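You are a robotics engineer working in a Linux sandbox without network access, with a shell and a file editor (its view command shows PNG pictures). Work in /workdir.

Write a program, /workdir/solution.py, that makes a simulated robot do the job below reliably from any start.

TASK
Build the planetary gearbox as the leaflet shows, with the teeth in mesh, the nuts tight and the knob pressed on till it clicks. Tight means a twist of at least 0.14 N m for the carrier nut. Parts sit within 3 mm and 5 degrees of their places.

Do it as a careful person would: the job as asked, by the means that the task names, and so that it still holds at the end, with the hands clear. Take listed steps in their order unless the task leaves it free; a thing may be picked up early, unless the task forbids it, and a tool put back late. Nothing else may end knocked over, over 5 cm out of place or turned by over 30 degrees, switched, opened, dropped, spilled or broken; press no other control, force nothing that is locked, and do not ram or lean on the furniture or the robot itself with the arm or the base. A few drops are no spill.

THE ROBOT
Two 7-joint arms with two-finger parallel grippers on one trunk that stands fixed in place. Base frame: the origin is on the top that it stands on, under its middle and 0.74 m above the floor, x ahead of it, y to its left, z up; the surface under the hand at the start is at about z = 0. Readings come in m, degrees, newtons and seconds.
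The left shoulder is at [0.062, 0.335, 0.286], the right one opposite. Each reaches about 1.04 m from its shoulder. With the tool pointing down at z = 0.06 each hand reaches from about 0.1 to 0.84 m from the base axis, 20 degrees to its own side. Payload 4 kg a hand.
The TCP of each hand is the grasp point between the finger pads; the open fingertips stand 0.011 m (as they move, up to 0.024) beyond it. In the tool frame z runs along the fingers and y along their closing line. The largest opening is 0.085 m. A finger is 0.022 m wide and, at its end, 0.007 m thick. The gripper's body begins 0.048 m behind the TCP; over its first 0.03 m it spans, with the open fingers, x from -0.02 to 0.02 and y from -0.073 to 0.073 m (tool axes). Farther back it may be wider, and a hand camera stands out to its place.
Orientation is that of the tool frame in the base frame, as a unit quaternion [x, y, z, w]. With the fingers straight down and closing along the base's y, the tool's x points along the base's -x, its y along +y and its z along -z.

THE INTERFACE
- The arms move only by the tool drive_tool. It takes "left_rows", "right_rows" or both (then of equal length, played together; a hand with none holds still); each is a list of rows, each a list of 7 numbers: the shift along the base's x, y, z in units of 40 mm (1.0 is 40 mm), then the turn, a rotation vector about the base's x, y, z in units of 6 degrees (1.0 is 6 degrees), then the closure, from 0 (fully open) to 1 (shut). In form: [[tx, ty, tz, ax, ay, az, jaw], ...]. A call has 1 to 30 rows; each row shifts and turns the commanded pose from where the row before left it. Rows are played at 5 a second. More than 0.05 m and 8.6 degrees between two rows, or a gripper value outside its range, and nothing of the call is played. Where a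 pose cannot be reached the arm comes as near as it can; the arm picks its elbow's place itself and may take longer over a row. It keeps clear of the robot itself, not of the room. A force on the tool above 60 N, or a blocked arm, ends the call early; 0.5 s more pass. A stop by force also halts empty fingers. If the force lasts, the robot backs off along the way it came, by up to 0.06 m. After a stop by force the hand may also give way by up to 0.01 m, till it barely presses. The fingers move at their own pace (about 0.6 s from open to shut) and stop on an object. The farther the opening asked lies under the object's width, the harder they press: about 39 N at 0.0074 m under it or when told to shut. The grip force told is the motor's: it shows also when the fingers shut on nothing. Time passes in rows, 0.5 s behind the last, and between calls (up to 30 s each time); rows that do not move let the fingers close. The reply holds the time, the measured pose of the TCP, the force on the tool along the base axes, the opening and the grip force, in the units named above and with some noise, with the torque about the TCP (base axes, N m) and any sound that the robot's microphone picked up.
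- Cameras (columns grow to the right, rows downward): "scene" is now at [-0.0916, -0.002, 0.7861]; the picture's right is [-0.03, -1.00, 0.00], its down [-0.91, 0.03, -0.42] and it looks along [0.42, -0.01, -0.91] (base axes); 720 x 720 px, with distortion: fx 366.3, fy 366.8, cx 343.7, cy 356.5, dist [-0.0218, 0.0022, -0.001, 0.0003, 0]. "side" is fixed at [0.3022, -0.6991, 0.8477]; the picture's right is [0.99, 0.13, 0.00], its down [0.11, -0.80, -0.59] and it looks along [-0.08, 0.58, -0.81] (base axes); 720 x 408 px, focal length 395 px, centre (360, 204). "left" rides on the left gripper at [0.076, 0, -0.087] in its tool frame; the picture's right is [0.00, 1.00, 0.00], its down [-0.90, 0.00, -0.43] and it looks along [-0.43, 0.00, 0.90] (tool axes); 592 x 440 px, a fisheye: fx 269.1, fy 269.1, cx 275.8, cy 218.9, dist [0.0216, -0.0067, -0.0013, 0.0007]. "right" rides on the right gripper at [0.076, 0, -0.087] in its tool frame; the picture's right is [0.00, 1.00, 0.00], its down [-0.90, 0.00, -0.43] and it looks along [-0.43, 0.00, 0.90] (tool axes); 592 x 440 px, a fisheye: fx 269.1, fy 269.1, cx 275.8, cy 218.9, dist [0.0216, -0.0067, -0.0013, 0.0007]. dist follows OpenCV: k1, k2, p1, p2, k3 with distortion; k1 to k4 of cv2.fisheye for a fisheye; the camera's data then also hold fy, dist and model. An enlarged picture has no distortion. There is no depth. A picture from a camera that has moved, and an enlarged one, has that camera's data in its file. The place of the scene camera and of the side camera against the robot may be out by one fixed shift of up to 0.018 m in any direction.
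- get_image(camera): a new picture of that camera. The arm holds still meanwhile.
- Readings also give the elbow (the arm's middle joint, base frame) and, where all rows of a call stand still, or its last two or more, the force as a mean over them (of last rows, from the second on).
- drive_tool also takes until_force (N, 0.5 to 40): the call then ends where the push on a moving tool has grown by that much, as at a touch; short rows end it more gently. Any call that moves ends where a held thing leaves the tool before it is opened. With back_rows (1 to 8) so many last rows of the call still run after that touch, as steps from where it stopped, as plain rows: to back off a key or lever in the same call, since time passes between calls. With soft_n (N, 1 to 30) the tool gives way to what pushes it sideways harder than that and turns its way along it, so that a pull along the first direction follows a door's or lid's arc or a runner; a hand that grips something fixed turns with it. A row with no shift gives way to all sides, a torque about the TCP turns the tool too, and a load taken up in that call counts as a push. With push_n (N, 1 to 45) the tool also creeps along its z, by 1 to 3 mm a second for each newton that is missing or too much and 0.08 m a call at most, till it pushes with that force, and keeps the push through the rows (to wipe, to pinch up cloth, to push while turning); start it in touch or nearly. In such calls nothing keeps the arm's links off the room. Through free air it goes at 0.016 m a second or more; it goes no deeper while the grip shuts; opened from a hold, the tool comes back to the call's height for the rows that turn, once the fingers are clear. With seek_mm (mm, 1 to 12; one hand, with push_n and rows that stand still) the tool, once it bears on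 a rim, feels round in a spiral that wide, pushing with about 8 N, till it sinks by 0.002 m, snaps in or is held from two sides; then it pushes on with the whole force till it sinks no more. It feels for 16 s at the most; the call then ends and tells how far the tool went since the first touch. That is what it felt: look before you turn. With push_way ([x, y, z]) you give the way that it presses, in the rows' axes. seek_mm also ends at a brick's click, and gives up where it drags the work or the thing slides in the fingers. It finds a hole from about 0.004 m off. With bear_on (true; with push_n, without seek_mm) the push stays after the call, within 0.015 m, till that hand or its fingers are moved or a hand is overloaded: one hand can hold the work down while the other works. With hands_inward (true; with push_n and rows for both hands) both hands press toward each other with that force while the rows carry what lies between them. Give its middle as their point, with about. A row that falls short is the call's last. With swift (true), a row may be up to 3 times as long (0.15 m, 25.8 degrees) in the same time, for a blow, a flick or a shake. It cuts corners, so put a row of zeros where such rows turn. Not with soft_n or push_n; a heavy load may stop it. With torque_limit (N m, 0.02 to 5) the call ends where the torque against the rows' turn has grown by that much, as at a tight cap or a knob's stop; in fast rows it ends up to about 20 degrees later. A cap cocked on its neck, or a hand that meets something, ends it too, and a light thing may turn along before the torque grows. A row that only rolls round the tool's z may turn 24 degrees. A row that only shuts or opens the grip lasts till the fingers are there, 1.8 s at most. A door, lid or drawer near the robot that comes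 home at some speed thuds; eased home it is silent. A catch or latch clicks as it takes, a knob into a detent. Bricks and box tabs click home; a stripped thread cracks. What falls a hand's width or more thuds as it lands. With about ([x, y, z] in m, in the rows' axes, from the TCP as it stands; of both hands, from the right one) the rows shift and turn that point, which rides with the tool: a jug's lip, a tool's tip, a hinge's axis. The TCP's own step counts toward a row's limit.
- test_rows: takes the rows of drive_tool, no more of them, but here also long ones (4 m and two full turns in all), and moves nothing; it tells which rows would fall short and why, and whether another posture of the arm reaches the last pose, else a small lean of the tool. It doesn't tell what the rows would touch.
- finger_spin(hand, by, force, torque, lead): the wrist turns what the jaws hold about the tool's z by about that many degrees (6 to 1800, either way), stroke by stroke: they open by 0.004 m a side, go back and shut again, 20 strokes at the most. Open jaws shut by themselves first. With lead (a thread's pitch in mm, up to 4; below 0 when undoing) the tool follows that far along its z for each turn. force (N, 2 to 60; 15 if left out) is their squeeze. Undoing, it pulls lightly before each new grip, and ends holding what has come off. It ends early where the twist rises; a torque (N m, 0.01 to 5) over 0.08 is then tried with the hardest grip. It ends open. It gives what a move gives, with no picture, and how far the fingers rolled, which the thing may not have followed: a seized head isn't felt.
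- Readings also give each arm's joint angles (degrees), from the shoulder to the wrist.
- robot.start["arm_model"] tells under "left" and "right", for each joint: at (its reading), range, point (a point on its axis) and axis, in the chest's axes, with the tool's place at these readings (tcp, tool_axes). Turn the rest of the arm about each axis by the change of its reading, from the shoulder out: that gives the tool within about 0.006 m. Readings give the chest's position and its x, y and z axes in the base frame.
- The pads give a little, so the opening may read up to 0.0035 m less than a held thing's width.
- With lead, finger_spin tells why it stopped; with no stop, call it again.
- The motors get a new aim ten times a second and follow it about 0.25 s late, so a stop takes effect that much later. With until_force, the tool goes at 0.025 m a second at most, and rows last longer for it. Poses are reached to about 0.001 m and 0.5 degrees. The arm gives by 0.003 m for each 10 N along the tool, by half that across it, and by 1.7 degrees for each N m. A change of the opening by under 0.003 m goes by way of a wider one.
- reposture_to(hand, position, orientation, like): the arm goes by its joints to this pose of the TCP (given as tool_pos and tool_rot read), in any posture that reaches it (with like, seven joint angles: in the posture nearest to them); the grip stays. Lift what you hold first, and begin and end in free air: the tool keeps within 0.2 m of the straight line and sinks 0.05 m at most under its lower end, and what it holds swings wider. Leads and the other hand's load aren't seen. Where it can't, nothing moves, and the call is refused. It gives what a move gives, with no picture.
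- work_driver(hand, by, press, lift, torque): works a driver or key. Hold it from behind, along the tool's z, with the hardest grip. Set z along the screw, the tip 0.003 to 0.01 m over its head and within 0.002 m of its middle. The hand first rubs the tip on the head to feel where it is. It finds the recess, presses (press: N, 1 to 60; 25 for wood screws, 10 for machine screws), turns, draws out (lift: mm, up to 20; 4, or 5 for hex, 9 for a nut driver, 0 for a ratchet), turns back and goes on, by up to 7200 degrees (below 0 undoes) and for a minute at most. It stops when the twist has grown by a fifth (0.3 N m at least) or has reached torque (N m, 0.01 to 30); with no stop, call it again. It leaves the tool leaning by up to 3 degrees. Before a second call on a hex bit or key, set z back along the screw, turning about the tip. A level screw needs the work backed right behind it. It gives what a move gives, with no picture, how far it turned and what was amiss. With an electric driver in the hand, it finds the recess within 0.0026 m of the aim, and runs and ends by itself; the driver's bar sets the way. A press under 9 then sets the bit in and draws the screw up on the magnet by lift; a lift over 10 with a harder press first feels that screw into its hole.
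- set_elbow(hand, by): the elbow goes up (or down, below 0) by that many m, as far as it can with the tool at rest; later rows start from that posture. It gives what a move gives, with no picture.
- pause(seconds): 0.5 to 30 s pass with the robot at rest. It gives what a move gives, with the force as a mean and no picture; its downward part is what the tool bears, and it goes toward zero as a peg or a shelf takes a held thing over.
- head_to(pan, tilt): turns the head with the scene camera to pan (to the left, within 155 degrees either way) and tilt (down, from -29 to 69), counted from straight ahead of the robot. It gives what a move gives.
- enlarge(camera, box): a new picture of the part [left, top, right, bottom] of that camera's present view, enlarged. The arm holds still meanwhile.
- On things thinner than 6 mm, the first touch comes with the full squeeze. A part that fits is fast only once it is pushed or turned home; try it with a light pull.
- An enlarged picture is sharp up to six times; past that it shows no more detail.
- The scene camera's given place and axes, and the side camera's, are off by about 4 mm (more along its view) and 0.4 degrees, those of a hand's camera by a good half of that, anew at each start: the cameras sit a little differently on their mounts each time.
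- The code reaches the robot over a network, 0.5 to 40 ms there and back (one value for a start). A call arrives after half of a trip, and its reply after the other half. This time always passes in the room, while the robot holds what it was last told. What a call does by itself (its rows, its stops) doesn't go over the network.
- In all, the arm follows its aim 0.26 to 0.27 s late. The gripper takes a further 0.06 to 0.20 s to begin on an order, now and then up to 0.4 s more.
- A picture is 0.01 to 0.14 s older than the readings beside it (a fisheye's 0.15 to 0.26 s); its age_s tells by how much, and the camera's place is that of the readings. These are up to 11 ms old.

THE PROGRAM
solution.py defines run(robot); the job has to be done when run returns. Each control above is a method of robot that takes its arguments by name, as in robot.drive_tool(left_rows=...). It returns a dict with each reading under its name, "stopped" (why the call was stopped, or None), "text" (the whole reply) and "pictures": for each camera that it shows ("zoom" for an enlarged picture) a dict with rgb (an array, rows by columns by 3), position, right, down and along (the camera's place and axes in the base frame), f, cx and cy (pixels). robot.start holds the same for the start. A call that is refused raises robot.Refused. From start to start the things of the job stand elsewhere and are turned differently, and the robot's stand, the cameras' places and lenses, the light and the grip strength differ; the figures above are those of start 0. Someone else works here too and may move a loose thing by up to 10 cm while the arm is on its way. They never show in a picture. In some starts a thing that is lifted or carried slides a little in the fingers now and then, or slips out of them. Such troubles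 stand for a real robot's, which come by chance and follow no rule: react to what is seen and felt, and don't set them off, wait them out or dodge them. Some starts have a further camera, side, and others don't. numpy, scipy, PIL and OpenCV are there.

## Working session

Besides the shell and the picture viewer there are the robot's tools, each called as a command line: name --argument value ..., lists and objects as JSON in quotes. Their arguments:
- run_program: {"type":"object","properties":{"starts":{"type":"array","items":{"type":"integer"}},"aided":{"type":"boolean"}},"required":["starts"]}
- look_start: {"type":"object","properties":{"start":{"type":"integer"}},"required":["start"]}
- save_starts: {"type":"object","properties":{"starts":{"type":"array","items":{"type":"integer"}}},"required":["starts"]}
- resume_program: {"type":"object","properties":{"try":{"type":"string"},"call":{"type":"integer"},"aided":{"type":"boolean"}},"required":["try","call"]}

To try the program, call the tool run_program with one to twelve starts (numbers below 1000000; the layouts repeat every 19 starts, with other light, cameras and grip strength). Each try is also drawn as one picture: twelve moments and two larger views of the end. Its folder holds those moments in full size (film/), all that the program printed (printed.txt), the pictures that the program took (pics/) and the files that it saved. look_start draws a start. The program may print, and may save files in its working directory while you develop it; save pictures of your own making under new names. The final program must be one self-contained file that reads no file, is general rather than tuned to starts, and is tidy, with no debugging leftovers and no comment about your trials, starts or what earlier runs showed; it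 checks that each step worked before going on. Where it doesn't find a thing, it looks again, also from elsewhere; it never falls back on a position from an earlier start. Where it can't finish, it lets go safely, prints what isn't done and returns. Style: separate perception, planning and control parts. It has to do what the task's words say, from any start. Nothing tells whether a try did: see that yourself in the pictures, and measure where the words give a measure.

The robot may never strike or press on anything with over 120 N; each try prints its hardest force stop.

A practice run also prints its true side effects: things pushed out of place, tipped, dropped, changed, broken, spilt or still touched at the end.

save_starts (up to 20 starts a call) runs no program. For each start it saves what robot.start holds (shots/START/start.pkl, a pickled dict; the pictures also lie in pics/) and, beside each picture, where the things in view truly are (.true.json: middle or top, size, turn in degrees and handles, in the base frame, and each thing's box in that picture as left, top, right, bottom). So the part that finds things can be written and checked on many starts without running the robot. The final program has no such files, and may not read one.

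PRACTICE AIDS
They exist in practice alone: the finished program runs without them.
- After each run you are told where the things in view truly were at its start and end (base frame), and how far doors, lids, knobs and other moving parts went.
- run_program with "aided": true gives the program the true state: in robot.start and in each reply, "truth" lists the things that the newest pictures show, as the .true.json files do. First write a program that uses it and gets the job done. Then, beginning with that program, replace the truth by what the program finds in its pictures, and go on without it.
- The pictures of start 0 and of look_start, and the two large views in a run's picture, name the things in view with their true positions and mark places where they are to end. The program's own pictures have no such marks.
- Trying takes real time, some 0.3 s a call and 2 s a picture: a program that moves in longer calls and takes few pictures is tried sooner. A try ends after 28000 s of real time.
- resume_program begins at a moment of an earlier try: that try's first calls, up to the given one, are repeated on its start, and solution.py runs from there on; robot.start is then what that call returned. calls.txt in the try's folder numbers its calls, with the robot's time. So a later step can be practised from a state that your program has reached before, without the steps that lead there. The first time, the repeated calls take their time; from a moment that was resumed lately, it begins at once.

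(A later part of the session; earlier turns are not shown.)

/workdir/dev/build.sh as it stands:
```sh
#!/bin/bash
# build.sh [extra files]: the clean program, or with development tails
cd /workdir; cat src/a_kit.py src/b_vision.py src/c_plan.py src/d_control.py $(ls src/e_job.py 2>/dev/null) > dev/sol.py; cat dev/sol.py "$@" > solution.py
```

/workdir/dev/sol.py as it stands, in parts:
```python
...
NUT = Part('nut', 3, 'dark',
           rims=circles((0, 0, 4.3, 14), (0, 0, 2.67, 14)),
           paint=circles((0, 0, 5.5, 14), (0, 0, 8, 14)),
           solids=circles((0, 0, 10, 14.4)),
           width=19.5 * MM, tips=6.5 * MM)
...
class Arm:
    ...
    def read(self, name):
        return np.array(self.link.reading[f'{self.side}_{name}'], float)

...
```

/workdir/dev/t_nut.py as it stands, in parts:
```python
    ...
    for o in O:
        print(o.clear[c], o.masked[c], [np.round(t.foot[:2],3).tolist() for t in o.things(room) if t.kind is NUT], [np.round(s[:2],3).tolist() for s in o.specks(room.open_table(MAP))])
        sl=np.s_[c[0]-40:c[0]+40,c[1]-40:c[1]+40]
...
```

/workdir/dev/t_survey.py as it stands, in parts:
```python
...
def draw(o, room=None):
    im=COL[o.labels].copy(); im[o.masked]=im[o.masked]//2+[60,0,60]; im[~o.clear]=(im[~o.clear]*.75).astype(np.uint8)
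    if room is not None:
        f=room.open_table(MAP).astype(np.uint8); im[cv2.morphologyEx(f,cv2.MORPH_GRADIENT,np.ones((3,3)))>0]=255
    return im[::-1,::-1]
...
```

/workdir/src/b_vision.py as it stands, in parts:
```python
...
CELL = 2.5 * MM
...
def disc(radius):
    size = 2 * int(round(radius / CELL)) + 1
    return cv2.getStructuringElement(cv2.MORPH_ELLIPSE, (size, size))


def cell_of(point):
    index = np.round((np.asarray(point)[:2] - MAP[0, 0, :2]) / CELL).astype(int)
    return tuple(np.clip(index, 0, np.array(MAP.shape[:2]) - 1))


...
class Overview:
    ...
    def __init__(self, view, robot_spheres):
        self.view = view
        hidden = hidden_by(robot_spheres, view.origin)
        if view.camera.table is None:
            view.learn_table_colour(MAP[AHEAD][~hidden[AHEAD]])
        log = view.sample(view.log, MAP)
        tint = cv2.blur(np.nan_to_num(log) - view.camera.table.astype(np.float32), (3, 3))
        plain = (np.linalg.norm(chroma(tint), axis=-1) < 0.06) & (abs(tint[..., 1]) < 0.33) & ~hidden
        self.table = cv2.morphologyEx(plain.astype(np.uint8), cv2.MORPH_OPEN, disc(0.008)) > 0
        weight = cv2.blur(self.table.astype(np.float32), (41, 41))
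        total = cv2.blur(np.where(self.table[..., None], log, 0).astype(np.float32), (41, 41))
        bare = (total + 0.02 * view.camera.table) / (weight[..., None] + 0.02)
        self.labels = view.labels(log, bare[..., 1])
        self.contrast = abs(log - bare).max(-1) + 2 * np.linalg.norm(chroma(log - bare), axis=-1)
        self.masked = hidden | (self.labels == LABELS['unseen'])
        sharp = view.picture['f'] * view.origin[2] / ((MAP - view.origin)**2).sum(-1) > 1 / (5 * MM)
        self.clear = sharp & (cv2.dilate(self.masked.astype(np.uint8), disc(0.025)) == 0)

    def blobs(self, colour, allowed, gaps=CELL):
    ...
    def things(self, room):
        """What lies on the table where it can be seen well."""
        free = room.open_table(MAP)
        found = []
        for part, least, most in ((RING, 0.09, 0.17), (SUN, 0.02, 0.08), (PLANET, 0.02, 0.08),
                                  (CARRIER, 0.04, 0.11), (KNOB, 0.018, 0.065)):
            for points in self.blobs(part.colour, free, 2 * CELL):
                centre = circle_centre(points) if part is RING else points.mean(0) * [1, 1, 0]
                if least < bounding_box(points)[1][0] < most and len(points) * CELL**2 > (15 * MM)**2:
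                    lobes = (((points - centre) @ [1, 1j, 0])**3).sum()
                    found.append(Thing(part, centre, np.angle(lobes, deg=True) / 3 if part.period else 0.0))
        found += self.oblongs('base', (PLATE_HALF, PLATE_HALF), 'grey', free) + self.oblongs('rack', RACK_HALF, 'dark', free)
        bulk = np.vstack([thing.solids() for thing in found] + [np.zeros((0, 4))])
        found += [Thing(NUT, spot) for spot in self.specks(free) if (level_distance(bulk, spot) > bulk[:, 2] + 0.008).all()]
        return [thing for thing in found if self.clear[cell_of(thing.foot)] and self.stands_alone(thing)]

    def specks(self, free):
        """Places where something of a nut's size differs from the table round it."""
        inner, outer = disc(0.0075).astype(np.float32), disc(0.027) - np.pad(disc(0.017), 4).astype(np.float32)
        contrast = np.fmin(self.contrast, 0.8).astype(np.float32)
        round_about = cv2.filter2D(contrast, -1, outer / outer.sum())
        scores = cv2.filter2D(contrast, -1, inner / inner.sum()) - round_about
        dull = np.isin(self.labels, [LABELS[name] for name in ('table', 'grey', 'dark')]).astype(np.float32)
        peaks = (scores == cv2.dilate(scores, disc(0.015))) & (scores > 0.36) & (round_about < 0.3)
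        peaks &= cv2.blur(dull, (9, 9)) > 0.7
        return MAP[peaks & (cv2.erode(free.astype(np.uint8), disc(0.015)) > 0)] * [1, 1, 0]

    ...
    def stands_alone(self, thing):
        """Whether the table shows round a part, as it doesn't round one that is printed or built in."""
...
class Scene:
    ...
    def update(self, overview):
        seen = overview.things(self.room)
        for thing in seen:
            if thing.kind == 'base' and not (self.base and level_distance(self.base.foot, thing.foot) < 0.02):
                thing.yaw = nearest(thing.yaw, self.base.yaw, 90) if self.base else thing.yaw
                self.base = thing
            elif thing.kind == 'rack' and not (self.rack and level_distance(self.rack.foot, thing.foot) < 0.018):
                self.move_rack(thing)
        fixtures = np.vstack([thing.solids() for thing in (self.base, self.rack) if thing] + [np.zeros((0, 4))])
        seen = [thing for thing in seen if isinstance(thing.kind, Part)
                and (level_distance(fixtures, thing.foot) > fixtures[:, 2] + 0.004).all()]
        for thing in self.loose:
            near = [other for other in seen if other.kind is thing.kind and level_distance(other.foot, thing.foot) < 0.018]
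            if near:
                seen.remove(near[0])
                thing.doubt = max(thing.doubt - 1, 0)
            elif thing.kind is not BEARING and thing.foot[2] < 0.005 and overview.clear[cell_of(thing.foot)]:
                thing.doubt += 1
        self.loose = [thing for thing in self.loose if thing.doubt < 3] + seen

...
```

View /workdir/pics/s.png

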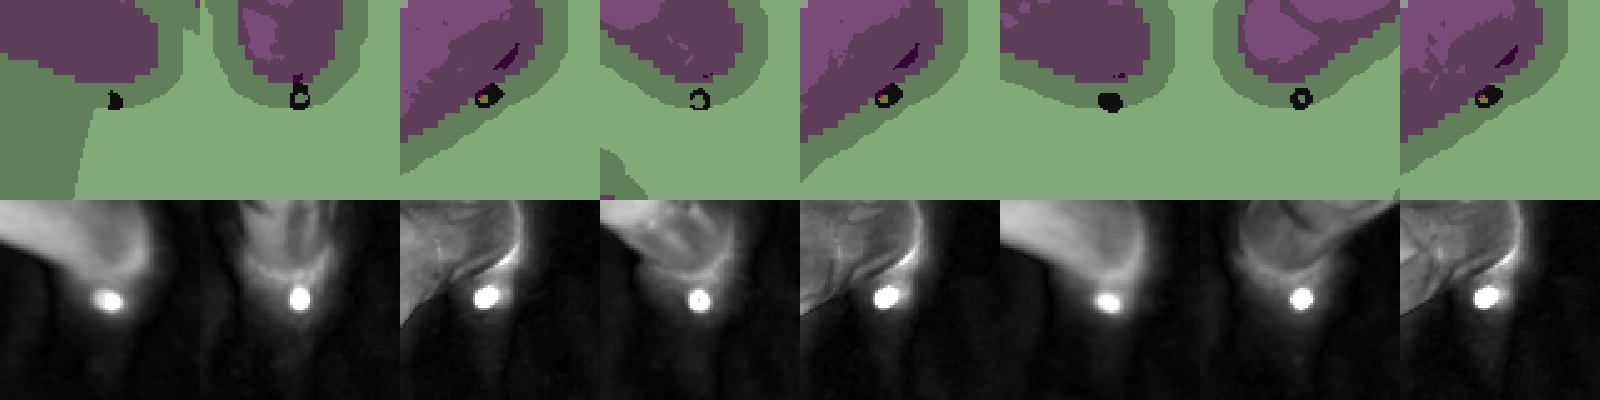

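```bash
cd /workdir; python3 - <<'E'
import re
p='src/b_vision.py'; s=open(p).read()
s=s.replace("""        self.clear = sharp & (cv2.dilate(self.masked.astype(np.uint8), disc(0.025)) == 0)
""","""        self.clearance = sharp * CELL * cv2.distanceTransform((~self.masked).astype(np.uint8), cv2.DIST_L2, 5)

    def shows(self, thing, margin):
        \"\"\"Whether the picture shows the table sharply for this far round a thing's middle.\"\"\"
        return self.clearance[cell_of(thing.foot)] > margin
""")
s=s.replace("if self.clear[cell_of(thing.foot)] and self.stands_alone(thing)]","if self.shows(thing, 0.01 if thing.kind is NUT else 0.025) and self.stands_alone(thing)]")
s=s.replace("overview.clear[cell_of(thing.foot)]:","overview.shows(thing, thing.kind.radius + 0.02):")
s=s.replace("""        round_about = cv2.filter2D(contrast, -1, outer / outer.sum())
""","""        shown = (~self.masked).astype(np.float32)
        round_about = cv2.filter2D(contrast * shown, -1, outer) / (cv2.filter2D(shown, -1, outer) + 1e-3)
""")
open(p,'w').write(s)
p='dev/t_survey.py'; s=open(p).read(); s=s.replace("im[~o.clear]=(im[~o.clear]*.75)","im[o.clearance<.01]=(im[o.clearance<.01]*.75)"); open(p,'w').write(s)
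p='dev/t_nut.py'; s=open(p).read(); s=s.replace("o.clear[c]","round(float(o.clearance[c]),3)"); open(p,'w').write(s)
E
dev/build.sh dev/trace.py; cd dev; python3 t_nut.py; cat t_start.py; python3 t_start.py 2>&1 | grep -o 'FALSE-[a-z ]*\[[^]]*\]' | sort | uniq -c; python3 t_survey.py
```

```text
0.02 False [[0.133, -0.308]] [[-0.062, -0.105], [-0.062, -0.103], [-0.062, -0.1], [-0.062, -0.098], [-0.062, -0.095], [-0.062, -0.093], [-0.062, -0.09], [-0.062, -0.088], [-0.062, -0.085], [-0.062, -0.083], [-0.062, -0.08], [-0.062, -0.078], [-0.062, -0.075], [-0.062, -0.073], [-0.062, -0.07], [-0.062, -0.068], [-0.062, -0.065], [-0.062, -0.063], [-0.062, -0.06], [-0.062, -0.058], [-0.062, -0.055], [-0.062, -0.053], [-0.062, -0.05], [-0.062, -0.048], [-0.062, -0.045], [-0.062, -0.043], [-0.062, -0.04], [-0.062, -0.038], [-0.062, -0.035], [-0.062, -0.033], [-0.062, -0.03], [-0.062, -0.028], [-0.062, -0.025], [-0.062, -0.023], [-0.062, -0.02], [-0.062, -0.018], [-0.062, -0.015], [-0.062, -0.013], [-0.062, -0.01], [-0.062, -0.008], [-0.062, -0.005], [-0.062, -0.003], [-0.062, -0.0], [-0.062, 0.002], [-0.062, 0.005], [-0.062, 0.007], [-0.062, 0.01], [-0.062, 0.012], [-0.062, 0.015], [-0.062, 0.017], [-0.062, 0.02], [-0.062, 0.022], [-0.062, 0.025], [-0.062, 0.027], [-0.062, 0.03], [-0.062, 0.032], [-0.062, 0.035], [-0.062, 0.037], [-0.062, 0.04], [-0.062, 0.042], [-0.062, 0.045], [-0.062, 0.047], [-0.062, 0.05], [-0.062, 0.052], [-0.06, -0.103], [-0.06, -0.1], [-0.06, -0.098], [-0.06, -0.095], [-0.06, -0.093], [-0.06, -0.09], [-0.06, -0.088], [-0.06, -0.085], [-0.06, -0.083], [-0.06, -0.08], [-0.06, -0.078], [-0.06, -0.075], [-0.06, -0.073], [-0.06, -0.07], [-0.06, -0.068], [-0.06, -0.065], [-0.06, -0.063], [-0.06, -0.06], [-0.06, -0.058], [-0.06, -0.055], [-0.06, -0.053], [-0.06, -0.05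], [-0.06, -0.048], [-0.06, -0.045], [-0.06, -0.043], [-0.06, -0.04], [-0.06, -0.038], [-0.06, -0.035], [-0.06, -0.033], [-0.06, -0.03], [-0.06, -0.028], [-0.06, -0.025], [-0.06, -0.023], [-0.06, -0.02], [-0.06, -0.018], [-0.06, -0.015], [-0.06, -0.013], [-0.06, -0.01], [-0.06, -0.008], [-0.06, -0.005], [-0.06, -0.003], [-0.06, -0.0], [-0.06, 0.002], [-0.06, 0.005], [-0.06, 0.007], [-0.06, 0.01], [-0.06, 0.012], [-0.06, 0.015], [-0.06, 0.017], [-0.06, 0.02], [-0.06, 0.022], [-0.06, 0.025], [-0.06, 0.027], [-0.06, 0.03], [-0.06, 0.032], [-0.06, 0.035], [-0.06, 0.037], [-0.06, 0.04], [-0.06, 0.042], [-0.06, 0.045], [-0.06, 0.047], [-0.06, 0.05], [-0.06, 0.052], [-0.06, 0.402], [-0.057, -0.1], [-0.057, -0.098], [-0.057, -0.095], [-0.057, -0.093], [-0.057, -0.09], [-0.057, -0.088], [-0.057, -0.085], [-0.057, -0.083], [-0.057, -0.08], [-0.057, -0.078], [-0.057, -0.075], [-0.057, -0.073], [-0.057, -0.07], [-0.057, -0.068], [-0.057, -0.065], [-0.057, -0.063], [-0.057, -0.06], [-0.057, -0.058], [-0.057, -0.055], [-0.057, -0.053], [-0.057, -0.05], [-0.057, -0.048], [-0.057, -0.045], [-0.057, -0.043], [-0.057, -0.04], [-0.057, -0.038], [-0.057, -0.035], [-0.057, -0.033], [-0.057, -0.03], [-0.057, -0.028], [-0.057, -0.025], [-0.057, -0.023], [-0.057, -0.02], [-0.057, -0.018], [-0.057, -0.015], [-0.057, -0.013], [-0.057, -0.01], [-0.057, -0.008], [-0.057, -0.005], [-0.057, -0.003], [-0.057, -0.0], [-0.057, 0.002], [-0.057, 0.005], [-0.057, 0.007], [-0.057, 0.01], [-0.057, 0.012], [-0.057, 0.015], [-0.057, 0.017], [-0.057, 0.02], [-0.057, 0.022], [-0.057, 0.025], [-0.057, 0.027], [-0.057, 0.03], [-0.057, 0.032], [-0.057, 0.035], [-0.057, 0.037], [-0.057, 0.04], [-0.057, 0.042], [-0.057, 0.045], [-0.057, 0.047], [-0.057, 0.05], [-0.057, 0.052], [-0.057, 0.302], [-0.055, -0.1], [-0.055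, -0.098], [-0.055, -0.095], [-0.055, -0.093], [-0.055, -0.09], [-0.055, -0.088], [-0.055, -0.085], [-0.055, -0.083], [-0.055, -0.08], [-0.055, -0.078], [-0.055, -0.075], [-0.055, -0.073], [-0.055, -0.07], [-0.055, -0.068], [-0.055, -0.065], [-0.055, -0.063], [-0.055, -0.06], [-0.055, -0.058], [-0.055, -0.055], [-0.055, -0.053], [-0.055, -0.05], [-0.055, -0.048], [-0.055, -0.045], [-0.055, -0.043], [-0.055, -0.04], [-0.055, -0.038], [-0.055, -0.035], [-0.055, -0.033], [-0.055, -0.03], [-0.055, -0.028], [-0.055, -0.025], [-0.055, -0.023], [-0.055, -0.02], [-0.055, -0.018], [-0.055, -0.015], [-0.055, -0.013], [-0.055, -0.01], [-0.055, -0.008], [-0.055, -0.005], [-0.055, -0.003], [-0.055, -0.0], [-0.055, 0.002], [-0.055, 0.005], [-0.055, 0.007], [-0.055, 0.01], [-0.055, 0.012], [-0.055, 0.015], [-0.055, 0.017], [-0.055, 0.02], [-0.055, 0.022], [-0.055, 0.025], [-0.055, 0.027], [-0.055, 0.03], [-0.055, 0.032], [-0.055, 0.035], [-0.055, 0.037], [-0.055, 0.04], [-0.055, 0.042], [-0.055, 0.045], [-0.055, 0.047], [-0.055, 0.05], [-0.055, 0.052], [-0.055, 0.055], [-0.052, -0.098], [-0.052, -0.095], [-0.052, -0.093], [-0.052, -0.09], [-0.052, -0.088], [-0.052, -0.085], [-0.052, -0.083], [-0.052, -0.08], [-0.052, -0.078], [-0.052, -0.075], [-0.052, -0.073], [-0.052, -0.07], [-0.052, -0.068], [-0.052, -0.065], [-0.052, -0.063], [-0.052, -0.06], [-0.052, -0.058], [-0.052, -0.055], [-0.052, -0.053], [-0.052, -0.05], [-0.052, -0.048], [-0.052, -0.045], [-0.052, -0.043], [-0.052, -0.04], [-0.052, -0.038], [-0.052, -0.035], [-0.052, -0.033], [-0.052, -0.03], [-0.052, -0.028], [-0.052, -0.025], [-0.052, -0.023], [-0.052, -0.02], [-0.052, -0.018], [-0.052, -0.015], [-0.052, -0.013], [-0.052, -0.01], [-0.052, -0.008], [-0.052, -0.005], [-0.052, -0.003], [-0.052, -0.0], [-0.052, 0.002], [-0.052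, 0.005], [-0.052, 0.007], [-0.052, 0.01], [-0.052, 0.012], [-0.052, 0.015], [-0.052, 0.017], [-0.052, 0.02], [-0.052, 0.022], [-0.052, 0.025], [-0.052, 0.027], [-0.052, 0.03], [-0.052, 0.032], [-0.052, 0.035], [-0.052, 0.037], [-0.052, 0.04], [-0.052, 0.042], [-0.052, 0.045], [-0.052, 0.047], [-0.052, 0.05], [-0.052, 0.052], [-0.052, 0.055], [-0.05, -0.095], [-0.05, -0.093], [-0.05, -0.09], [-0.05, -0.088], [-0.05, -0.085], [-0.05, -0.083], [-0.05, -0.08], [-0.05, -0.078], [-0.05, -0.075], [-0.05, -0.073], [-0.05, -0.07], [-0.05, -0.068], [-0.05, -0.065], [-0.05, -0.063], [-0.05, -0.06], [-0.05, -0.058], [-0.05, -0.055], [-0.05, -0.053], [-0.05, -0.05], [-0.05, -0.048], [-0.05, -0.045], [-0.05, -0.043], [-0.05, -0.04], [-0.05, -0.038], [-0.05, -0.035], [-0.05, -0.033], [-0.05, -0.03], [-0.05, -0.028], [-0.05, -0.025], [-0.05, -0.023], [-0.05, -0.02], [-0.05, -0.018], [-0.05, -0.015], [-0.05, -0.013], [-0.05, -0.01], [-0.05, -0.008], [-0.05, -0.005], [-0.05, -0.003], [-0.05, -0.0], [-0.05, 0.002], [-0.05, 0.005], [-0.05, 0.007], [-0.05, 0.01], [-0.05, 0.012], [-0.05, 0.015], [-0.05, 0.017], [-0.05, 0.02], [-0.05, 0.022], [-0.05, 0.025], [-0.05, 0.027], [-0.05, 0.03], [-0.05, 0.032], [-0.05, 0.035], [-0.05, 0.037], [-0.05, 0.04], [-0.05, 0.042], [-0.05, 0.045], [-0.05, 0.047], [-0.05, 0.05], [-0.05, 0.052], [-0.05, 0.055], [-0.05, 0.057], [-0.047, -0.093], [-0.047, -0.09], [-0.047, -0.088], [-0.047, -0.085], [-0.047, -0.083], [-0.047, -0.08], [-0.047, -0.078], [-0.047, -0.075], [-0.047, -0.073], [-0.047, -0.07], [-0.047, -0.068], [-0.047, -0.065], [-0.047, -0.063], [-0.047, -0.06], [-0.047, -0.058], [-0.047, -0.055], [-0.047, -0.053], [-0.047, -0.05], [-0.047, -0.048], [-0.047, -0.045], [-0.047, -0.043], [-0.047, -0.04], [-0.047, -0.038], [-0.047, -0.035], [-0.047, -0.033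], [-0.047, -0.03], [-0.047, -0.028], [-0.047, -0.025], [-0.047, -0.023], [-0.047, -0.02], [-0.047, -0.018], [-0.047, -0.015], [-0.047, -0.013], [-0.047, -0.01], [-0.047, -0.008], [-0.047, -0.005], [-0.047, -0.003], [-0.047, -0.0], [-0.047, 0.002], [-0.047, 0.005], [-0.047, 0.007], [-0.047, 0.01], [-0.047, 0.012], [-0.047, 0.015], [-0.047, 0.017], [-0.047, 0.02], [-0.047, 0.022], [-0.047, 0.025], [-0.047, 0.027], [-0.047, 0.03], [-0.047, 0.032], [-0.047, 0.035], [-0.047, 0.037], [-0.047, 0.04], [-0.047, 0.042], [-0.047, 0.045], [-0.047, 0.047], [-0.047, 0.05], [-0.047, 0.052], [-0.047, 0.055], [-0.047, 0.057], [-0.045, -0.093], [-0.045, -0.09], [-0.045, -0.088], [-0.045, -0.085], [-0.045, -0.083], [-0.045, -0.08], [-0.045, -0.078], [-0.045, -0.075], [-0.045, -0.073], [-0.045, -0.07], [-0.045, -0.068], [-0.045, -0.065], [-0.045, -0.063], [-0.045, -0.06], [-0.045, -0.058], [-0.045, -0.055], [-0.045, -0.053], [-0.045, -0.05], [-0.045, -0.048], [-0.045, -0.045], [-0.045, -0.043], [-0.045, -0.04], [-0.045, -0.038], [-0.045, -0.035], [-0.045, -0.033], [-0.045, -0.03], [-0.045, -0.028], [-0.045, -0.025], [-0.045, -0.023], [-0.045, -0.02], [-0.045, -0.018], [-0.045, -0.015], [-0.045, -0.013], [-0.045, -0.01], [-0.045, -0.008], [-0.045, -0.005], [-0.045, -0.003], [-0.045, -0.0], [-0.045, 0.002], [-0.045, 0.005], [-0.045, 0.007], [-0.045, 0.01], [-0.045, 0.012], [-0.045, 0.015], [-0.045, 0.017], [-0.045, 0.02], [-0.045, 0.022], [-0.045, 0.025], [-0.045, 0.027], [-0.045, 0.03], [-0.045, 0.032], [-0.045, 0.035], [-0.045, 0.037], [-0.045, 0.04], [-0.045, 0.042], [-0.045, 0.045], [-0.045, 0.047], [-0.045, 0.05], [-0.045, 0.052], [-0.045, 0.055], [-0.045, 0.057], [-0.045, 0.06], [-0.042, -0.09], [-0.042, -0.088], [-0.042, -0.085], [-0.042, -0.083], [-0.042, -0.08], [-0.042, -0.078], [-0.042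, -0.075], [-0.042, -0.073], [-0.042, -0.07], [-0.042, -0.068], [-0.042, -0.065], [-0.042, -0.063], [-0.042, -0.06], [-0.042, -0.058], [-0.042, -0.055], [-0.042, -0.053], [-0.042, -0.05], [-0.042, -0.048], [-0.042, -0.045], [-0.042, -0.043], [-0.042, -0.04], [-0.042, -0.038], [-0.042, -0.035], [-0.042, -0.033], [-0.042, -0.03], [-0.042, -0.028], [-0.042, -0.025], [-0.042, -0.023], [-0.042, -0.02], [-0.042, -0.018], [-0.042, -0.015], [-0.042, -0.013], [-0.042, -0.01], [-0.042, -0.008], [-0.042, -0.005], [-0.042, -0.003], [-0.042, -0.0], [-0.042, 0.002], [-0.042, 0.005], [-0.042, 0.007], [-0.042, 0.01], [-0.042, 0.012], [-0.042, 0.015], [-0.042, 0.017], [-0.042, 0.02], [-0.042, 0.022], [-0.042, 0.025], [-0.042, 0.027], [-0.042, 0.03], [-0.042, 0.032], [-0.042, 0.035], [-0.042, 0.037], [-0.042, 0.04], [-0.042, 0.042], [-0.042, 0.045], [-0.042, 0.047], [-0.042, 0.05], [-0.042, 0.052], [-0.042, 0.055], [-0.042, 0.057], [-0.042, 0.06], [-0.04, -0.088], [-0.04, -0.085], [-0.04, -0.083], [-0.04, -0.08], [-0.04, -0.078], [-0.04, -0.075], [-0.04, -0.073], [-0.04, -0.07], [-0.04, -0.068], [-0.04, -0.065], [-0.04, -0.063], [-0.04, -0.06], [-0.04, -0.058], [-0.04, -0.055], [-0.04, -0.053], [-0.04, -0.05], [-0.04, -0.048], [-0.04, -0.045], [-0.04, -0.043], [-0.04, -0.04], [-0.04, -0.038], [-0.04, -0.035], [-0.04, -0.033], [-0.04, -0.03], [-0.04, -0.028], [-0.04, -0.025], [-0.04, -0.023], [-0.04, -0.02], [-0.04, -0.018], [-0.04, -0.015], [-0.04, -0.013], [-0.04, -0.01], [-0.04, -0.008], [-0.04, -0.005], [-0.04, -0.003], [-0.04, -0.0], [-0.04, 0.002], [-0.04, 0.005], [-0.04, 0.007], [-0.04, 0.01], [-0.04, 0.012], [-0.04, 0.015], [-0.04, 0.017], [-0.04, 0.02], [-0.04, 0.022], [-0.04, 0.025], [-0.04, 0.027], [-0.04, 0.03], [-0.04, 0.032], [-0.04, 0.035], [-0.04, 0.037], [-0.04, 0.04], [-0.04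, 0.042], [-0.04, 0.045], [-0.04, 0.047], [-0.04, 0.05], [-0.04, 0.052], [-0.04, 0.055], [-0.04, 0.057], [-0.04, 0.06], [-0.04, 0.062], [-0.037, -0.088], [-0.037, -0.085], [-0.037, -0.083], [-0.037, -0.08], [-0.037, -0.078], [-0.037, -0.075], [-0.037, -0.073], [-0.037, -0.07], [-0.037, -0.068], [-0.037, -0.065], [-0.037, -0.063], [-0.037, -0.06], [-0.037, -0.058], [-0.037, -0.055], [-0.037, -0.053], [-0.037, -0.05], [-0.037, -0.048], [-0.037, -0.045], [-0.037, -0.043], [-0.037, -0.04], [-0.037, -0.038], [-0.037, -0.035], [-0.037, -0.033], [-0.037, -0.03], [-0.037, -0.028], [-0.037, -0.025], [-0.037, -0.023], [-0.037, -0.02], [-0.037, -0.018], [-0.037, -0.015], [-0.037, -0.013], [-0.037, -0.01], [-0.037, -0.008], [-0.037, -0.005], [-0.037, -0.003], [-0.037, -0.0], [-0.037, 0.002], [-0.037, 0.005], [-0.037, 0.007], [-0.037, 0.01], [-0.037, 0.012], [-0.037, 0.015], [-0.037, 0.017], [-0.037, 0.02], [-0.037, 0.022], [-0.037, 0.025], [-0.037, 0.027], [-0.037, 0.03], [-0.037, 0.032], [-0.037, 0.035], [-0.037, 0.037], [-0.037, 0.04], [-0.037, 0.042], [-0.037, 0.045], [-0.037, 0.047], [-0.037, 0.05], [-0.037, 0.052], [-0.037, 0.055], [-0.037, 0.057], [-0.037, 0.06], [-0.037, 0.062], [-0.035, -0.085], [-0.035, -0.083], [-0.035, -0.08], [-0.035, -0.078], [-0.035, -0.075], [-0.035, -0.073], [-0.035, -0.07], [-0.035, -0.068], [-0.035, -0.065], [-0.035, -0.063], [-0.035, -0.06], [-0.035, -0.058], [-0.035, -0.055], [-0.035, -0.053], [-0.035, -0.05], [-0.035, -0.048], [-0.035, -0.045], [-0.035, -0.043], [-0.035, -0.04], [-0.035, -0.038], [-0.035, -0.035], [-0.035, -0.033], [-0.035, -0.03], [-0.035, -0.028], [-0.035, -0.025], [-0.035, -0.023], [-0.035, -0.02], [-0.035, -0.018], [-0.035, -0.015], [-0.035, -0.013], [-0.035, -0.01], [-0.035, -0.008], [-0.035, -0.005], [-0.035, -0.003], [-0.035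, -0.0], [-0.035, 0.002], [-0.035, 0.005], [-0.035, 0.007], [-0.035, 0.01], [-0.035, 0.012], [-0.035, 0.015], [-0.035, 0.017], [-0.035, 0.02], [-0.035, 0.022], [-0.035, 0.025], [-0.035, 0.027], [-0.035, 0.03], [-0.035, 0.032], [-0.035, 0.035], [-0.035, 0.037], [-0.035, 0.04], [-0.035, 0.042], [-0.035, 0.045], [-0.035, 0.047], [-0.035, 0.05], [-0.035, 0.052], [-0.035, 0.055], [-0.035, 0.057], [-0.035, 0.06], [-0.035, 0.062], [-0.032, -0.083], [-0.032, -0.08], [-0.032, -0.078], [-0.032, -0.075], [-0.032, -0.073], [-0.032, -0.07], [-0.032, -0.068], [-0.032, -0.065], [-0.032, -0.063], [-0.032, -0.06], [-0.032, -0.058], [-0.032, -0.055], [-0.032, -0.053], [-0.032, -0.05], [-0.032, -0.048], [-0.032, -0.045], [-0.032, -0.043], [-0.032, -0.04], [-0.032, -0.038], [-0.032, -0.035], [-0.032, -0.033], [-0.032, -0.03], [-0.032, -0.028], [-0.032, -0.025], [-0.032, -0.023], [-0.032, -0.02], [-0.032, -0.018], [-0.032, -0.015], [-0.032, -0.013], [-0.032, -0.01], [-0.032, -0.008], [-0.032, -0.005], [-0.032, -0.003], [-0.032, -0.0], [-0.032, 0.002], [-0.032, 0.005], [-0.032, 0.007], [-0.032, 0.01], [-0.032, 0.012], [-0.032, 0.015], [-0.032, 0.017], [-0.032, 0.02], [-0.032, 0.022], [-0.032, 0.025], [-0.032, 0.027], [-0.032, 0.03], [-0.032, 0.032], [-0.032, 0.035], [-0.032, 0.037], [-0.032, 0.04], [-0.032, 0.042], [-0.032, 0.045], [-0.032, 0.047], [-0.032, 0.05], [-0.032, 0.052], [-0.032, 0.055], [-0.032, 0.057], [-0.032, 0.06], [-0.032, 0.062], [-0.032, 0.065], [-0.032, 0.322], [-0.032, 0.325], [-0.032, 0.327], [-0.03, -0.083], [-0.03, -0.08], [-0.03, -0.078], [-0.03, -0.075], [-0.03, -0.073], [-0.03, -0.07], [-0.03, -0.068], [-0.03, -0.065], [-0.03, -0.063], [-0.03, -0.06], [-0.03, -0.058], [-0.03, -0.055], [-0.03, -0.053], [-0.03, -0.05], [-0.03, -0.048], [-0.03, -0.045], [-0.03, -0.043],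 [-0.03, -0.04], [-0.03, -0.038], [-0.03, -0.035], [-0.03, -0.033], [-0.03, -0.03], [-0.03, -0.028], [-0.03, -0.025], [-0.03, -0.023], [-0.03, -0.02], [-0.03, -0.018], [-0.03, -0.015], [-0.03, -0.013], [-0.03, -0.01], [-0.03, -0.008], [-0.03, -0.005], [-0.03, -0.003], [-0.03, -0.0], [-0.03, 0.002], [-0.03, 0.005], [-0.03, 0.007], [-0.03, 0.01], [-0.03, 0.012], [-0.03, 0.015], [-0.03, 0.017], [-0.03, 0.02], [-0.03, 0.022], [-0.03, 0.025], [-0.03, 0.027], [-0.03, 0.03], [-0.03, 0.032], [-0.03, 0.035], [-0.03, 0.037], [-0.03, 0.04], [-0.03, 0.042], [-0.03, 0.045], [-0.03, 0.047], [-0.03, 0.05], [-0.03, 0.052], [-0.03, 0.055], [-0.03, 0.057], [-0.03, 0.06], [-0.03, 0.062], [-0.03, 0.065], [-0.03, 0.315], [-0.03, 0.317], [-0.03, 0.32], [-0.03, 0.322], [-0.03, 0.325], [-0.03, 0.327], [-0.03, 0.33], [-0.03, 0.332], [-0.03, 0.335], [-0.03, 0.337], [-0.027, -0.605], [-...
< truncated lines 1-8 >
...1, -0.0], [-0.01, 0.002], [-0.01, 0.005], [-0.01, 0.007], [-0.01, 0.01], [-0.01, 0.012], [-0.01, 0.015], [-0.01, 0.017], [-0.01, 0.02], [-0.007, -0.013], [-0.007, -0.01], [-0.007, -0.008], [-0.007, -0.005], [-0.007, -0.003], [-0.007, -0.0], [-0.007, 0.002], [-0.007, 0.005], [-0.007, 0.007], [-0.007, 0.01], [-0.007, 0.012], [-0.007, 0.015], [-0.007, 0.017], [-0.007, 0.02], [-0.005, -0.013], [-0.005, -0.01], [-0.005, -0.008], [-0.005, -0.005], [-0.005, -0.003], [-0.005, -0.0], [-0.005, 0.002], [-0.005, 0.005], [-0.005, 0.007], [-0.005, 0.01], [-0.005, 0.012], [-0.005, 0.015], [-0.005, 0.017], [-0.005, 0.02], [-0.002, -0.013], [-0.002, -0.01], [-0.002, -0.008], [-0.002, -0.005], [-0.002, -0.003], [-0.002, -0.0], [-0.002, 0.002], [-0.002, 0.005], [-0.002, 0.007], [-0.002, 0.01], [-0.002, 0.012], [-0.002, 0.015], [-0.002, 0.017], [-0.002, 0.02], [0.0, -0.013], [0.0, -0.01], [0.0, -0.008], [0.0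, -0.005], [0.0, -0.003], [0.0, -0.0], [0.0, 0.002], [0.0, 0.005], [0.0, 0.007], [0.0, 0.01], [0.0, 0.012], [0.0, 0.015], [0.0, 0.017], [0.0, 0.02], [0.003, -0.013], [0.003, -0.01], [0.003, -0.008], [0.003, -0.005], [0.003, -0.003], [0.003, -0.0], [0.003, 0.002], [0.003, 0.005], [0.003, 0.007], [0.003, 0.01], [0.003, 0.012], [0.003, 0.015], [0.003, 0.017], [0.003, 0.02], [0.005, -0.013], [0.005, -0.01], [0.005, -0.008], [0.005, -0.005], [0.005, -0.003], [0.005, -0.0], [0.005, 0.002], [0.005, 0.005], [0.005, 0.007], [0.005, 0.01], [0.005, 0.012], [0.005, 0.015], [0.005, 0.017], [0.005, 0.02], [0.008, -0.013], [0.008, -0.01], [0.008, -0.008], [0.008, -0.005], [0.008, -0.003], [0.008, -0.0], [0.008, 0.002], [0.008, 0.005], [0.008, 0.007], [0.008, 0.01], [0.008, 0.012], [0.008, 0.015], [0.008, 0.017], [0.008, 0.02], [0.01, -0.01], [0.01, -0.008], [0.01, -0.005], [0.01, -0.003], [0.01, -0.0], [0.01, 0.002], [0.01, 0.005], [0.01, 0.007], [0.01, 0.01], [0.01, 0.012], [0.01, 0.015], [0.01, 0.017], [0.013, -0.008], [0.013, -0.005], [0.013, -0.003], [0.013, -0.0], [0.013, 0.002], [0.013, 0.005], [0.013, 0.007], [0.013, 0.01], [0.013, 0.012], [0.013, 0.015], [0.015, -0.008], [0.015, -0.005], [0.015, -0.003], [0.015, -0.0], [0.015, 0.002], [0.015, 0.005], [0.015, 0.007], [0.015, 0.01], [0.015, 0.012], [0.015, 0.015], [0.018, -0.005], [0.018, -0.003], [0.018, -0.0], [0.018, 0.002], [0.018, 0.005], [0.018, 0.007], [0.018, 0.01], [0.018, 0.012], [0.02, -0.005], [0.02, -0.003], [0.02, -0.0], [0.02, 0.002], [0.02, 0.005], [0.02, 0.007], [0.02, 0.01], [0.02, 0.012], [0.02, 0.352], [0.023, -0.005], [0.023, -0.003], [0.023, -0.0], [0.023, 0.002], [0.023, 0.005], [0.023, 0.007], [0.023, 0.01], [0.023, 0.012], [0.025, -0.005], [0.025, -0.003], [0.025, -0.0], [0.025, 0.002], [0.025, 0.005], [0.025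, 0.007], [0.025, 0.01], [0.025, 0.012], [0.025, 0.382], [0.028, -0.005], [0.028, -0.003], [0.028, -0.0], [0.028, 0.002], [0.028, 0.005], [0.028, 0.007], [0.028, 0.01], [0.028, 0.012], [0.03, -0.005], [0.03, -0.003], [0.03, -0.0], [0.03, 0.002], [0.03, 0.005], [0.03, 0.007], [0.03, 0.01], [0.03, 0.012], [0.033, -0.005], [0.033, -0.003], [0.033, -0.0], [0.033, 0.002], [0.033, 0.005], [0.033, 0.007], [0.033, 0.01], [0.033, 0.012], [0.035, -0.005], [0.035, -0.003], [0.035, -0.0], [0.035, 0.002], [0.035, 0.005], [0.035, 0.007], [0.035, 0.01], [0.035, 0.012], [0.035, 0.03], [0.038, -0.005], [0.038, -0.003], [0.038, -0.0], [0.038, 0.002], [0.038, 0.005], [0.038, 0.007], [0.038, 0.01], [0.038, 0.012], [0.04, -0.005], [0.04, -0.003], [0.04, -0.0], [0.04, 0.002], [0.04, 0.005], [0.04, 0.007], [0.04, 0.01], [0.04, 0.012], [0.043, -0.005], [0.043, -0.003], [0.043, -0.0], [0.043, 0.002], [0.043, 0.005], [0.043, 0.007], [0.043, 0.01], [0.043, 0.012], [0.045, -0.005], [0.045, -0.003], [0.045, -0.0], [0.045, 0.002], [0.045, 0.005], [0.045, 0.007], [0.045, 0.01], [0.045, 0.012], [0.045, 0.33], [0.045, 0.432], [0.048, -0.555], [0.048, -0.005], [0.048, -0.003], [0.048, -0.0], [0.048, 0.002], [0.048, 0.005], [0.048, 0.007], [0.048, 0.01], [0.05, -0.59], [0.05, -0.005], [0.05, -0.003], [0.05, -0.0], [0.05, 0.002], [0.05, 0.005], [0.05, 0.007], [0.05, 0.01], [0.05, 0.362], [0.053, -0.685], [0.053, -0.47], [0.053, -0.005], [0.053, -0.003], [0.053, -0.0], [0.053, 0.002], [0.053, 0.005], [0.053, 0.007], [0.053, 0.01], [0.055, -0.655], [0.055, -0.51], [0.055, -0.005], [0.055, -0.003], [0.055, -0.0], [0.055, 0.002], [0.055, 0.005], [0.055, 0.007], [0.055, 0.01], [0.058, -0.005], [0.06, -0.303], [0.07, 0.485], [0.075, -0.658], [0.075, -0.583], [0.075, -0.58], [0.075, -0.578], [0.075, -0.575], [0.075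, -0.573], [0.075, -0.57], [0.075, -0.568], [0.075, -0.565], [0.078, -0.583], [0.078, -0.58], [0.078, -0.578], [0.078, -0.575], [0.078, -0.573], [0.078, -0.57], [0.078, -0.568], [0.078, -0.035], [0.08, -0.585], [0.08, -0.583], [0.08, -0.58], [0.08, -0.578], [0.08, -0.575], [0.08, -0.573], [0.08, -0.57], [0.08, -0.568], [0.083, -0.588], [0.083, -0.585], [0.083, -0.583], [0.083, -0.58], [0.083, -0.578], [0.083, -0.575], [0.083, -0.573], [0.083, -0.57], [0.083, -0.568], [0.083, 0.007], [0.083, 0.355], [0.083, 0.462], [0.083, 0.465], [0.083, 0.467], [0.083, 0.47], [0.083, 0.472], [0.083, 0.475], [0.085, -0.588], [0.085, -0.585], [0.085, -0.583], [0.085, -0.58], [0.085, -0.578], [0.085, -0.575], [0.085, -0.573], [0.085, -0.57], [0.085, -0.568], [0.085, -0.375], [0.085, 0.462], [0.085, 0.465], [0.085, 0.467], [0.085, 0.47], [0.085, 0.472], [0.085, 0.475], [0.085, 0.477], [0.088, -0.588], [0.088, -0.585], [0.088, -0.583], [0.088, -0.58], [0.088, -0.578], [0.088, -0.575], [0.088, -0.573], [0.088, -0.57], [0.088, -0.303], [0.088, 0.465], [0.088, 0.467], [0.088, 0.47], [0.088, 0.472], [0.088, 0.475], [0.088, 0.477], [0.088, 0.48], [0.088, 0.482], [0.088, 0.485], [0.088, 0.487], [0.088, 0.49], [0.088, 0.5], [0.088, 0.502], [0.088, 0.505], [0.088, 0.507], [0.088, 0.51], [0.09, -0.59], [0.09, -0.588], [0.09, -0.585], [0.09, -0.583], [0.09, -0.58], [0.09, -0.578], [0.09, -0.575], [0.09, -0.573], [0.09, -0.425], [0.09, 0.465], [0.09, 0.467], [0.09, 0.47], [0.09, 0.472], [0.09, 0.475], [0.09, 0.477], [0.09, 0.48], [0.09, 0.482], [0.09, 0.485], [0.09, 0.487], [0.09, 0.49], [0.09, 0.492], [0.09, 0.495], [0.09, 0.497], [0.09, 0.5], [0.09, 0.502], [0.09, 0.505], [0.09, 0.507], [0.09, 0.51], [0.093, -0.593], [0.093, -0.59], [0.093, -0.588], [0.093, -0.585], [0.093, -0.583], [0.093, -0.58], [0.093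, -0.578], [0.093, -0.575], [0.093, 0.465], [0.093, 0.467], [0.093, 0.47], [0.093, 0.472], [0.093, 0.475], [0.093, 0.477], [0.093, 0.48], [0.093, 0.482], [0.093, 0.485], [0.093, 0.487], [0.093, 0.49], [0.093, 0.492], [0.093, 0.495], [0.093, 0.497], [0.093, 0.5], [0.093, 0.502], [0.093, 0.505], [0.093, 0.507], [0.093, 0.51], [0.095, -0.595], [0.095, -0.593], [0.095, -0.59], [0.095, -0.588], [0.095, -0.585], [0.095, -0.583], [0.095, -0.58], [0.095, -0.578], [0.095, -0.575], [0.095, 0.467], [0.095, 0.47], [0.095, 0.472], [0.095, 0.475], [0.095, 0.477], [0.095, 0.48], [0.095, 0.482], [0.095, 0.485], [0.095, 0.487], [0.095, 0.49], [0.095, 0.492], [0.095, 0.495], [0.095, 0.497], [0.095, 0.5], [0.095, 0.502], [0.095, 0.505], [0.095, 0.507], [0.095, 0.51], [0.098, -0.598], [0.098, -0.595], [0.098, -0.593], [0.098, -0.59], [0.098, -0.588], [0.098, -0.585], [0.098, -0.583], [0.098, -0.58], [0.098, -0.578], [0.098, -0.575], [0.098, 0.467], [0.098, 0.47], [0.098, 0.472], [0.098, 0.475], [0.098, 0.477], [0.098, 0.48], [0.098, 0.482], [0.098, 0.485], [0.098, 0.487], [0.098, 0.49], [0.098, 0.492], [0.098, 0.495], [0.098, 0.497], [0.098, 0.5], [0.098, 0.502], [0.098, 0.505], [0.098, 0.507], [0.098, 0.51], [0.098, 0.512], [0.1, -0.598], [0.1, -0.595], [0.1, -0.593], [0.1, -0.59], [0.1, -0.588], [0.1, -0.585], [0.1, -0.583], [0.1, -0.58], [0.1, -0.578], [0.1, -0.575], [0.1, 0.472], [0.1, 0.475], [0.1, 0.477], [0.1, 0.48], [0.1, 0.482], [0.1, 0.485], [0.1, 0.487], [0.1, 0.49], [0.1, 0.492], [0.1, 0.495], [0.1, 0.497], [0.1, 0.5], [0.1, 0.502], [0.1, 0.505], [0.1, 0.507], [0.1, 0.51], [0.1, 0.512], [0.103, -0.6], [0.103, -0.598], [0.103, -0.595], [0.103, -0.593], [0.103, -0.59], [0.103, -0.588], [0.103, -0.585], [0.103, -0.583], [0.103, -0.58], [0.103, -0.578], [0.103, 0.475], [0.103, 0.477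], [0.103, 0.48], [0.103, 0.482], [0.103, 0.485], [0.103, 0.487], [0.103, 0.49], [0.103, 0.492], [0.103, 0.495], [0.103, 0.497], [0.103, 0.5], [0.103, 0.502], [0.103, 0.505], [0.103, 0.507], [0.103, 0.51], [0.103, 0.512], [0.105, -0.603], [0.105, -0.6], [0.105, -0.598], [0.105, -0.595], [0.105, -0.593], [0.105, -0.59], [0.105, -0.588], [0.105, -0.585], [0.105, -0.583], [0.105, -0.58], [0.105, -0.578], [0.105, -0.518], [0.105, 0.477], [0.105, 0.48], [0.105, 0.482], [0.105, 0.485], [0.105, 0.487], [0.105, 0.49], [0.105, 0.492], [0.105, 0.495], [0.105, 0.497], [0.105, 0.5], [0.105, 0.502], [0.105, 0.507], [0.105, 0.51], [0.108, -0.605], [0.108, -0.603], [0.108, -0.6], [0.108, -0.598], [0.108, -0.595], [0.108, -0.593], [0.108, -0.59], [0.108, -0.588], [0.108, -0.585], [0.108, -0.583], [0.108, -0.58], [0.108, -0.578], [0.108, 0.477], [0.108, 0.48], [0.108, 0.482], [0.108, 0.485], [0.108, 0.487], [0.108, 0.49], [0.108, 0.492], [0.108, 0.495], [0.108, 0.497], [0.11, -0.605], [0.11, -0.603], [0.11, -0.6], [0.11, -0.598], [0.11, -0.595], [0.11, -0.593], [0.11, -0.59], [0.11, -0.588], [0.11, -0.585], [0.11, -0.583], [0.11, -0.58], [0.11, -0.578], [0.11, 0.477], [0.11, 0.48], [0.11, 0.482], [0.11, 0.485], [0.11, 0.487], [0.11, 0.49], [0.11, 0.492], [0.11, 0.495], [0.113, -0.608], [0.113, -0.605], [0.113, -0.603], [0.113, -0.6], [0.113, -0.598], [0.113, -0.595], [0.113, -0.593], [0.113, -0.59], [0.113, -0.588], [0.113, -0.585], [0.113, -0.583], [0.113, -0.58], [0.113, -0.578], [0.113, 0.48], [0.113, 0.482], [0.113, 0.485], [0.113, 0.487], [0.113, 0.49], [0.113, 0.492], [0.113, 0.495], [0.115, -0.608], [0.115, -0.605], [0.115, -0.603], [0.115, -0.6], [0.115, -0.598], [0.115, -0.595], [0.115, -0.593], [0.115, -0.59], [0.115, -0.588], [0.115, -0.585], [0.115, -0.583], [0.115, -0.58], [0.115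, -0.578], [0.115, 0.48], [0.115, 0.482], [0.115, 0.485], [0.115, 0.487], [0.115, 0.49], [0.115, 0.492], [0.115, 0.495], [0.118, -0.608], [0.118, -0.605], [0.118, -0.603], [0.118, -0.6], [0.118, -0.598], [0.118, -0.595], [0.118, -0.593], [0.118, -0.59], [0.118, -0.588], [0.118, -0.585], [0.118, -0.583], [0.118, -0.58], [0.118, -0.578], [0.118, -0.535], [0.118, 0.48], [0.118, 0.482], [0.118, 0.485], [0.118, 0.487], [0.118, 0.49], [0.118, 0.492], [0.118, 0.495], [0.118, 0.497], [0.12, -0.608], [0.12, -0.605], [0.12, -0.603], [0.12, -0.6], [0.12, -0.598], [0.12, -0.595], [0.12, -0.593], [0.12, -0.59], [0.12, -0.588], [0.12, -0.585], [0.12, -0.583], [0.12, -0.58], [0.12, -0.578], [0.12, 0.477], [0.12, 0.48], [0.12, 0.482], [0.12, 0.485], [0.12, 0.487], [0.12, 0.49], [0.12, 0.492], [0.12, 0.495], [0.123, -0.608], [0.123, -0.605], [0.123, -0.603], [0.123, -0.6], [0.123, -0.598], [0.123, -0.595], [0.123, -0.593], [0.123, -0.59], [0.123, -0.588], [0.123, -0.585], [0.123, -0.583], [0.123, -0.578], [0.123, 0.477], [0.123, 0.48], [0.123, 0.482], [0.123, 0.485], [0.123, 0.487], [0.123, 0.49], [0.123, 0.492], [0.123, 0.495], [0.125, -0.603], [0.125, -0.6], [0.125, -0.598], [0.125, -0.595], [0.125, -0.593], [0.125, -0.59], [0.125, -0.588], [0.125, 0.477], [0.125, 0.48], [0.125, 0.482], [0.125, 0.485], [0.125, 0.487], [0.125, 0.49], [0.128, -0.325], [0.128, 0.477], [0.128, 0.48], [0.128, 0.482], [0.128, 0.485], [0.128, 0.487], [0.13, 0.477], [0.13, 0.48], [0.13, 0.482], [0.13, 0.485], [0.133, -0.523], [0.133, 0.477], [0.133, 0.48], [0.133, 0.482], [0.135, 0.477], [0.135, 0.48], [0.135, 0.482], [0.138, 0.477], [0.138, 0.48], [0.138, 0.482], [0.14, 0.477], [0.14, 0.48], [0.14, 0.482], [0.143, 0.477], [0.143, 0.48], [0.143, 0.482], [0.145, 0.477], [0.145, 0.48], [0.145, 0.482], [0.148, 0.477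], [0.148, 0.48], [0.148, 0.482], [0.15, 0.477], [0.15, 0.48], [0.15, 0.482], [0.153, 0.477], [0.153, 0.48], [0.153, 0.482], [0.155, 0.475], [0.155, 0.477], [0.155, 0.48], [0.155, 0.482], [0.158, 0.472], [0.158, 0.475], [0.158, 0.477], [0.158, 0.48], [0.158, 0.482], [0.16, 0.472], [0.16, 0.475], [0.16, 0.477], [0.16, 0.48], [0.16, 0.482], [0.16, 0.485], [0.163, 0.472], [0.163, 0.475], [0.163, 0.477], [0.163, 0.48], [0.163, 0.482], [0.165, -0.615], [0.165, -0.478], [0.165, 0.477], [0.165, 0.48], [0.168, 0.48], [0.17, -0.665], [0.17, 0.48], [0.19, 0.467], [0.265, -0.49], [0.313, -0.498]]
from t_survey import *
for n in range(19):
    r=pickle.load(open(f'/workdir/shots/{n}/start.pkl','rb')); K,S=spheres(r['arm_model'],r); T=truth_of(n)
    O=[Overview(View(r['pictures'][c],Camera()),S) for c in ('scene','left','right')]
    room=read_room(O,np.array([k.foot for k in K.values()])); print(n,[(round(heading_of(a)),round(float(b),2)) for a,b in room.edges],[round(heading_of(a)) for a,b in room.walls],room.leaflet and (np.round(room.leaflet[0][:2],3),round(float(heading_of(room.leaflet[1])),1),round(float(room.leaflet[2]),3)))
    for o in O: print('  ',report(o.things(room),T))
      1 FALSE-nut[ 0.1  -0.04]
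      1 FALSE-nut[ 0.11 -0.03]
      1 FALSE-nut[ 0.26 -0.05]
      1 FALSE-nut[ 0.27 -0.28]
      1 FALSE-nut[ 0.27 -0.36]
      1 FALSE-nut[ 0.3  -0.12]
      1 FALSE-nut[ 0.34 -0.12]
      1 FALSE-nut[ 0.56 -0.17]
      1 FALSE-nut[ 0.56 -0.18]
      1 FALSE-nut[ 0.59 -0.23]
      1 FALSE-nut[ 0.6  -0.23]
      1 FALSE-nut[ 0.63 -0.3 ]
      1 FALSE-nut[ 0.64 -0.53]
      1 FALSE-nut[ 0.66 -0.46]
      1 FALSE-nut[ 0.67 -0.39]
      1 FALSE-nut[ 0.69 -0.13]
      1 FALSE-nut[0.11 0.01]
      1 FALSE-nut[0.2  0.02]
      1 FALSE-nut[0.27 0.07]
      1 FALSE-nut[0.32 0.11]
      1 FALSE-nut[0.34 0.02]
      1 FALSE-nut[0.38 0.16]
      1 FALSE-nut[0.56 0.16]
      1 FALSE-nut[0.6  0.21]
      1 FALSE-nut[0.6  0.28]
      1 FALSE-nut[0.62 0.22]
      1 FALSE-nut[0.65 0.63]
      1 FALSE-nut[0.68 0.5 ]
      1 FALSE-nut[0.69 0.7 ]
4 [(0, 0.74), (-180, 0.093), (90, 0.528), (-90, 0.71)] 2 (array([ 0.526, -0.13 ,  0.   ]), np.float64(-0.0), np.float64(0.21))
    ring 13 sun  15 plan 13 plan 13 plan 14 carr 22/-0 knob 14 base 12/0 rack 15/0 nut 13 nut 14
    ring 1 sun  4 plan 1 plan 1 plan 1 carr 13/-0 base 1/0 rack 2/0
    ring 5 sun  5 plan 8 plan 7 plan 8 carr 14/-0 knob 6 base 5/0 rack 4/0 nut 5 nut 3
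3.5381741523742676
5 [(0, 0.745), (-180, 0.072), (90, 0.838), (-90, 0.41)] 2 (array([0.536, 0.214, 0.   ]), np.float64(-1.8), np.float64(0.208))
    ring 13 sun  11 plan 16 plan 15 carr 4/-0 knob 13 base 13/0 rack 9/0 nut 10 nut 11 nut 10
    ring 2 sun  3 plan 1 plan 1 plan 0 carr 8/-0 knob 1 base 1/0 rack 2/0 FALSE-nut[ 0.09 -0.03] nut 6 nut 2 nut 4
    sun  4 carr 6/0 base 7/0 rack 6/0 nut 5 nut 4 nut 5
3.4971179962158203
9 [(1, 0.644), (-179, 0.19), (91, 0.623), (-89, 0.629)] 2 (array([0.428, 0.022, 0.   ]), np.float64(-1.7), np.float64(0.205))
    ring 12 sun  12 plan 11 plan 11 carr 20/-0 knob 13 base 12/0 rack 14/-0 nut 15 nut 14 nut 13
    ring 3 sun  3 plan 3 plan 2 plan 2 carr 4/1 knob 3 base 5/1 rack 5/0 nut 5 nut 5 nut 5
    ring 3 sun  2 plan 5 plan 3 carr 10/0 knob 1 base 3/0 nut 2 nut 3
4.043645143508911
```

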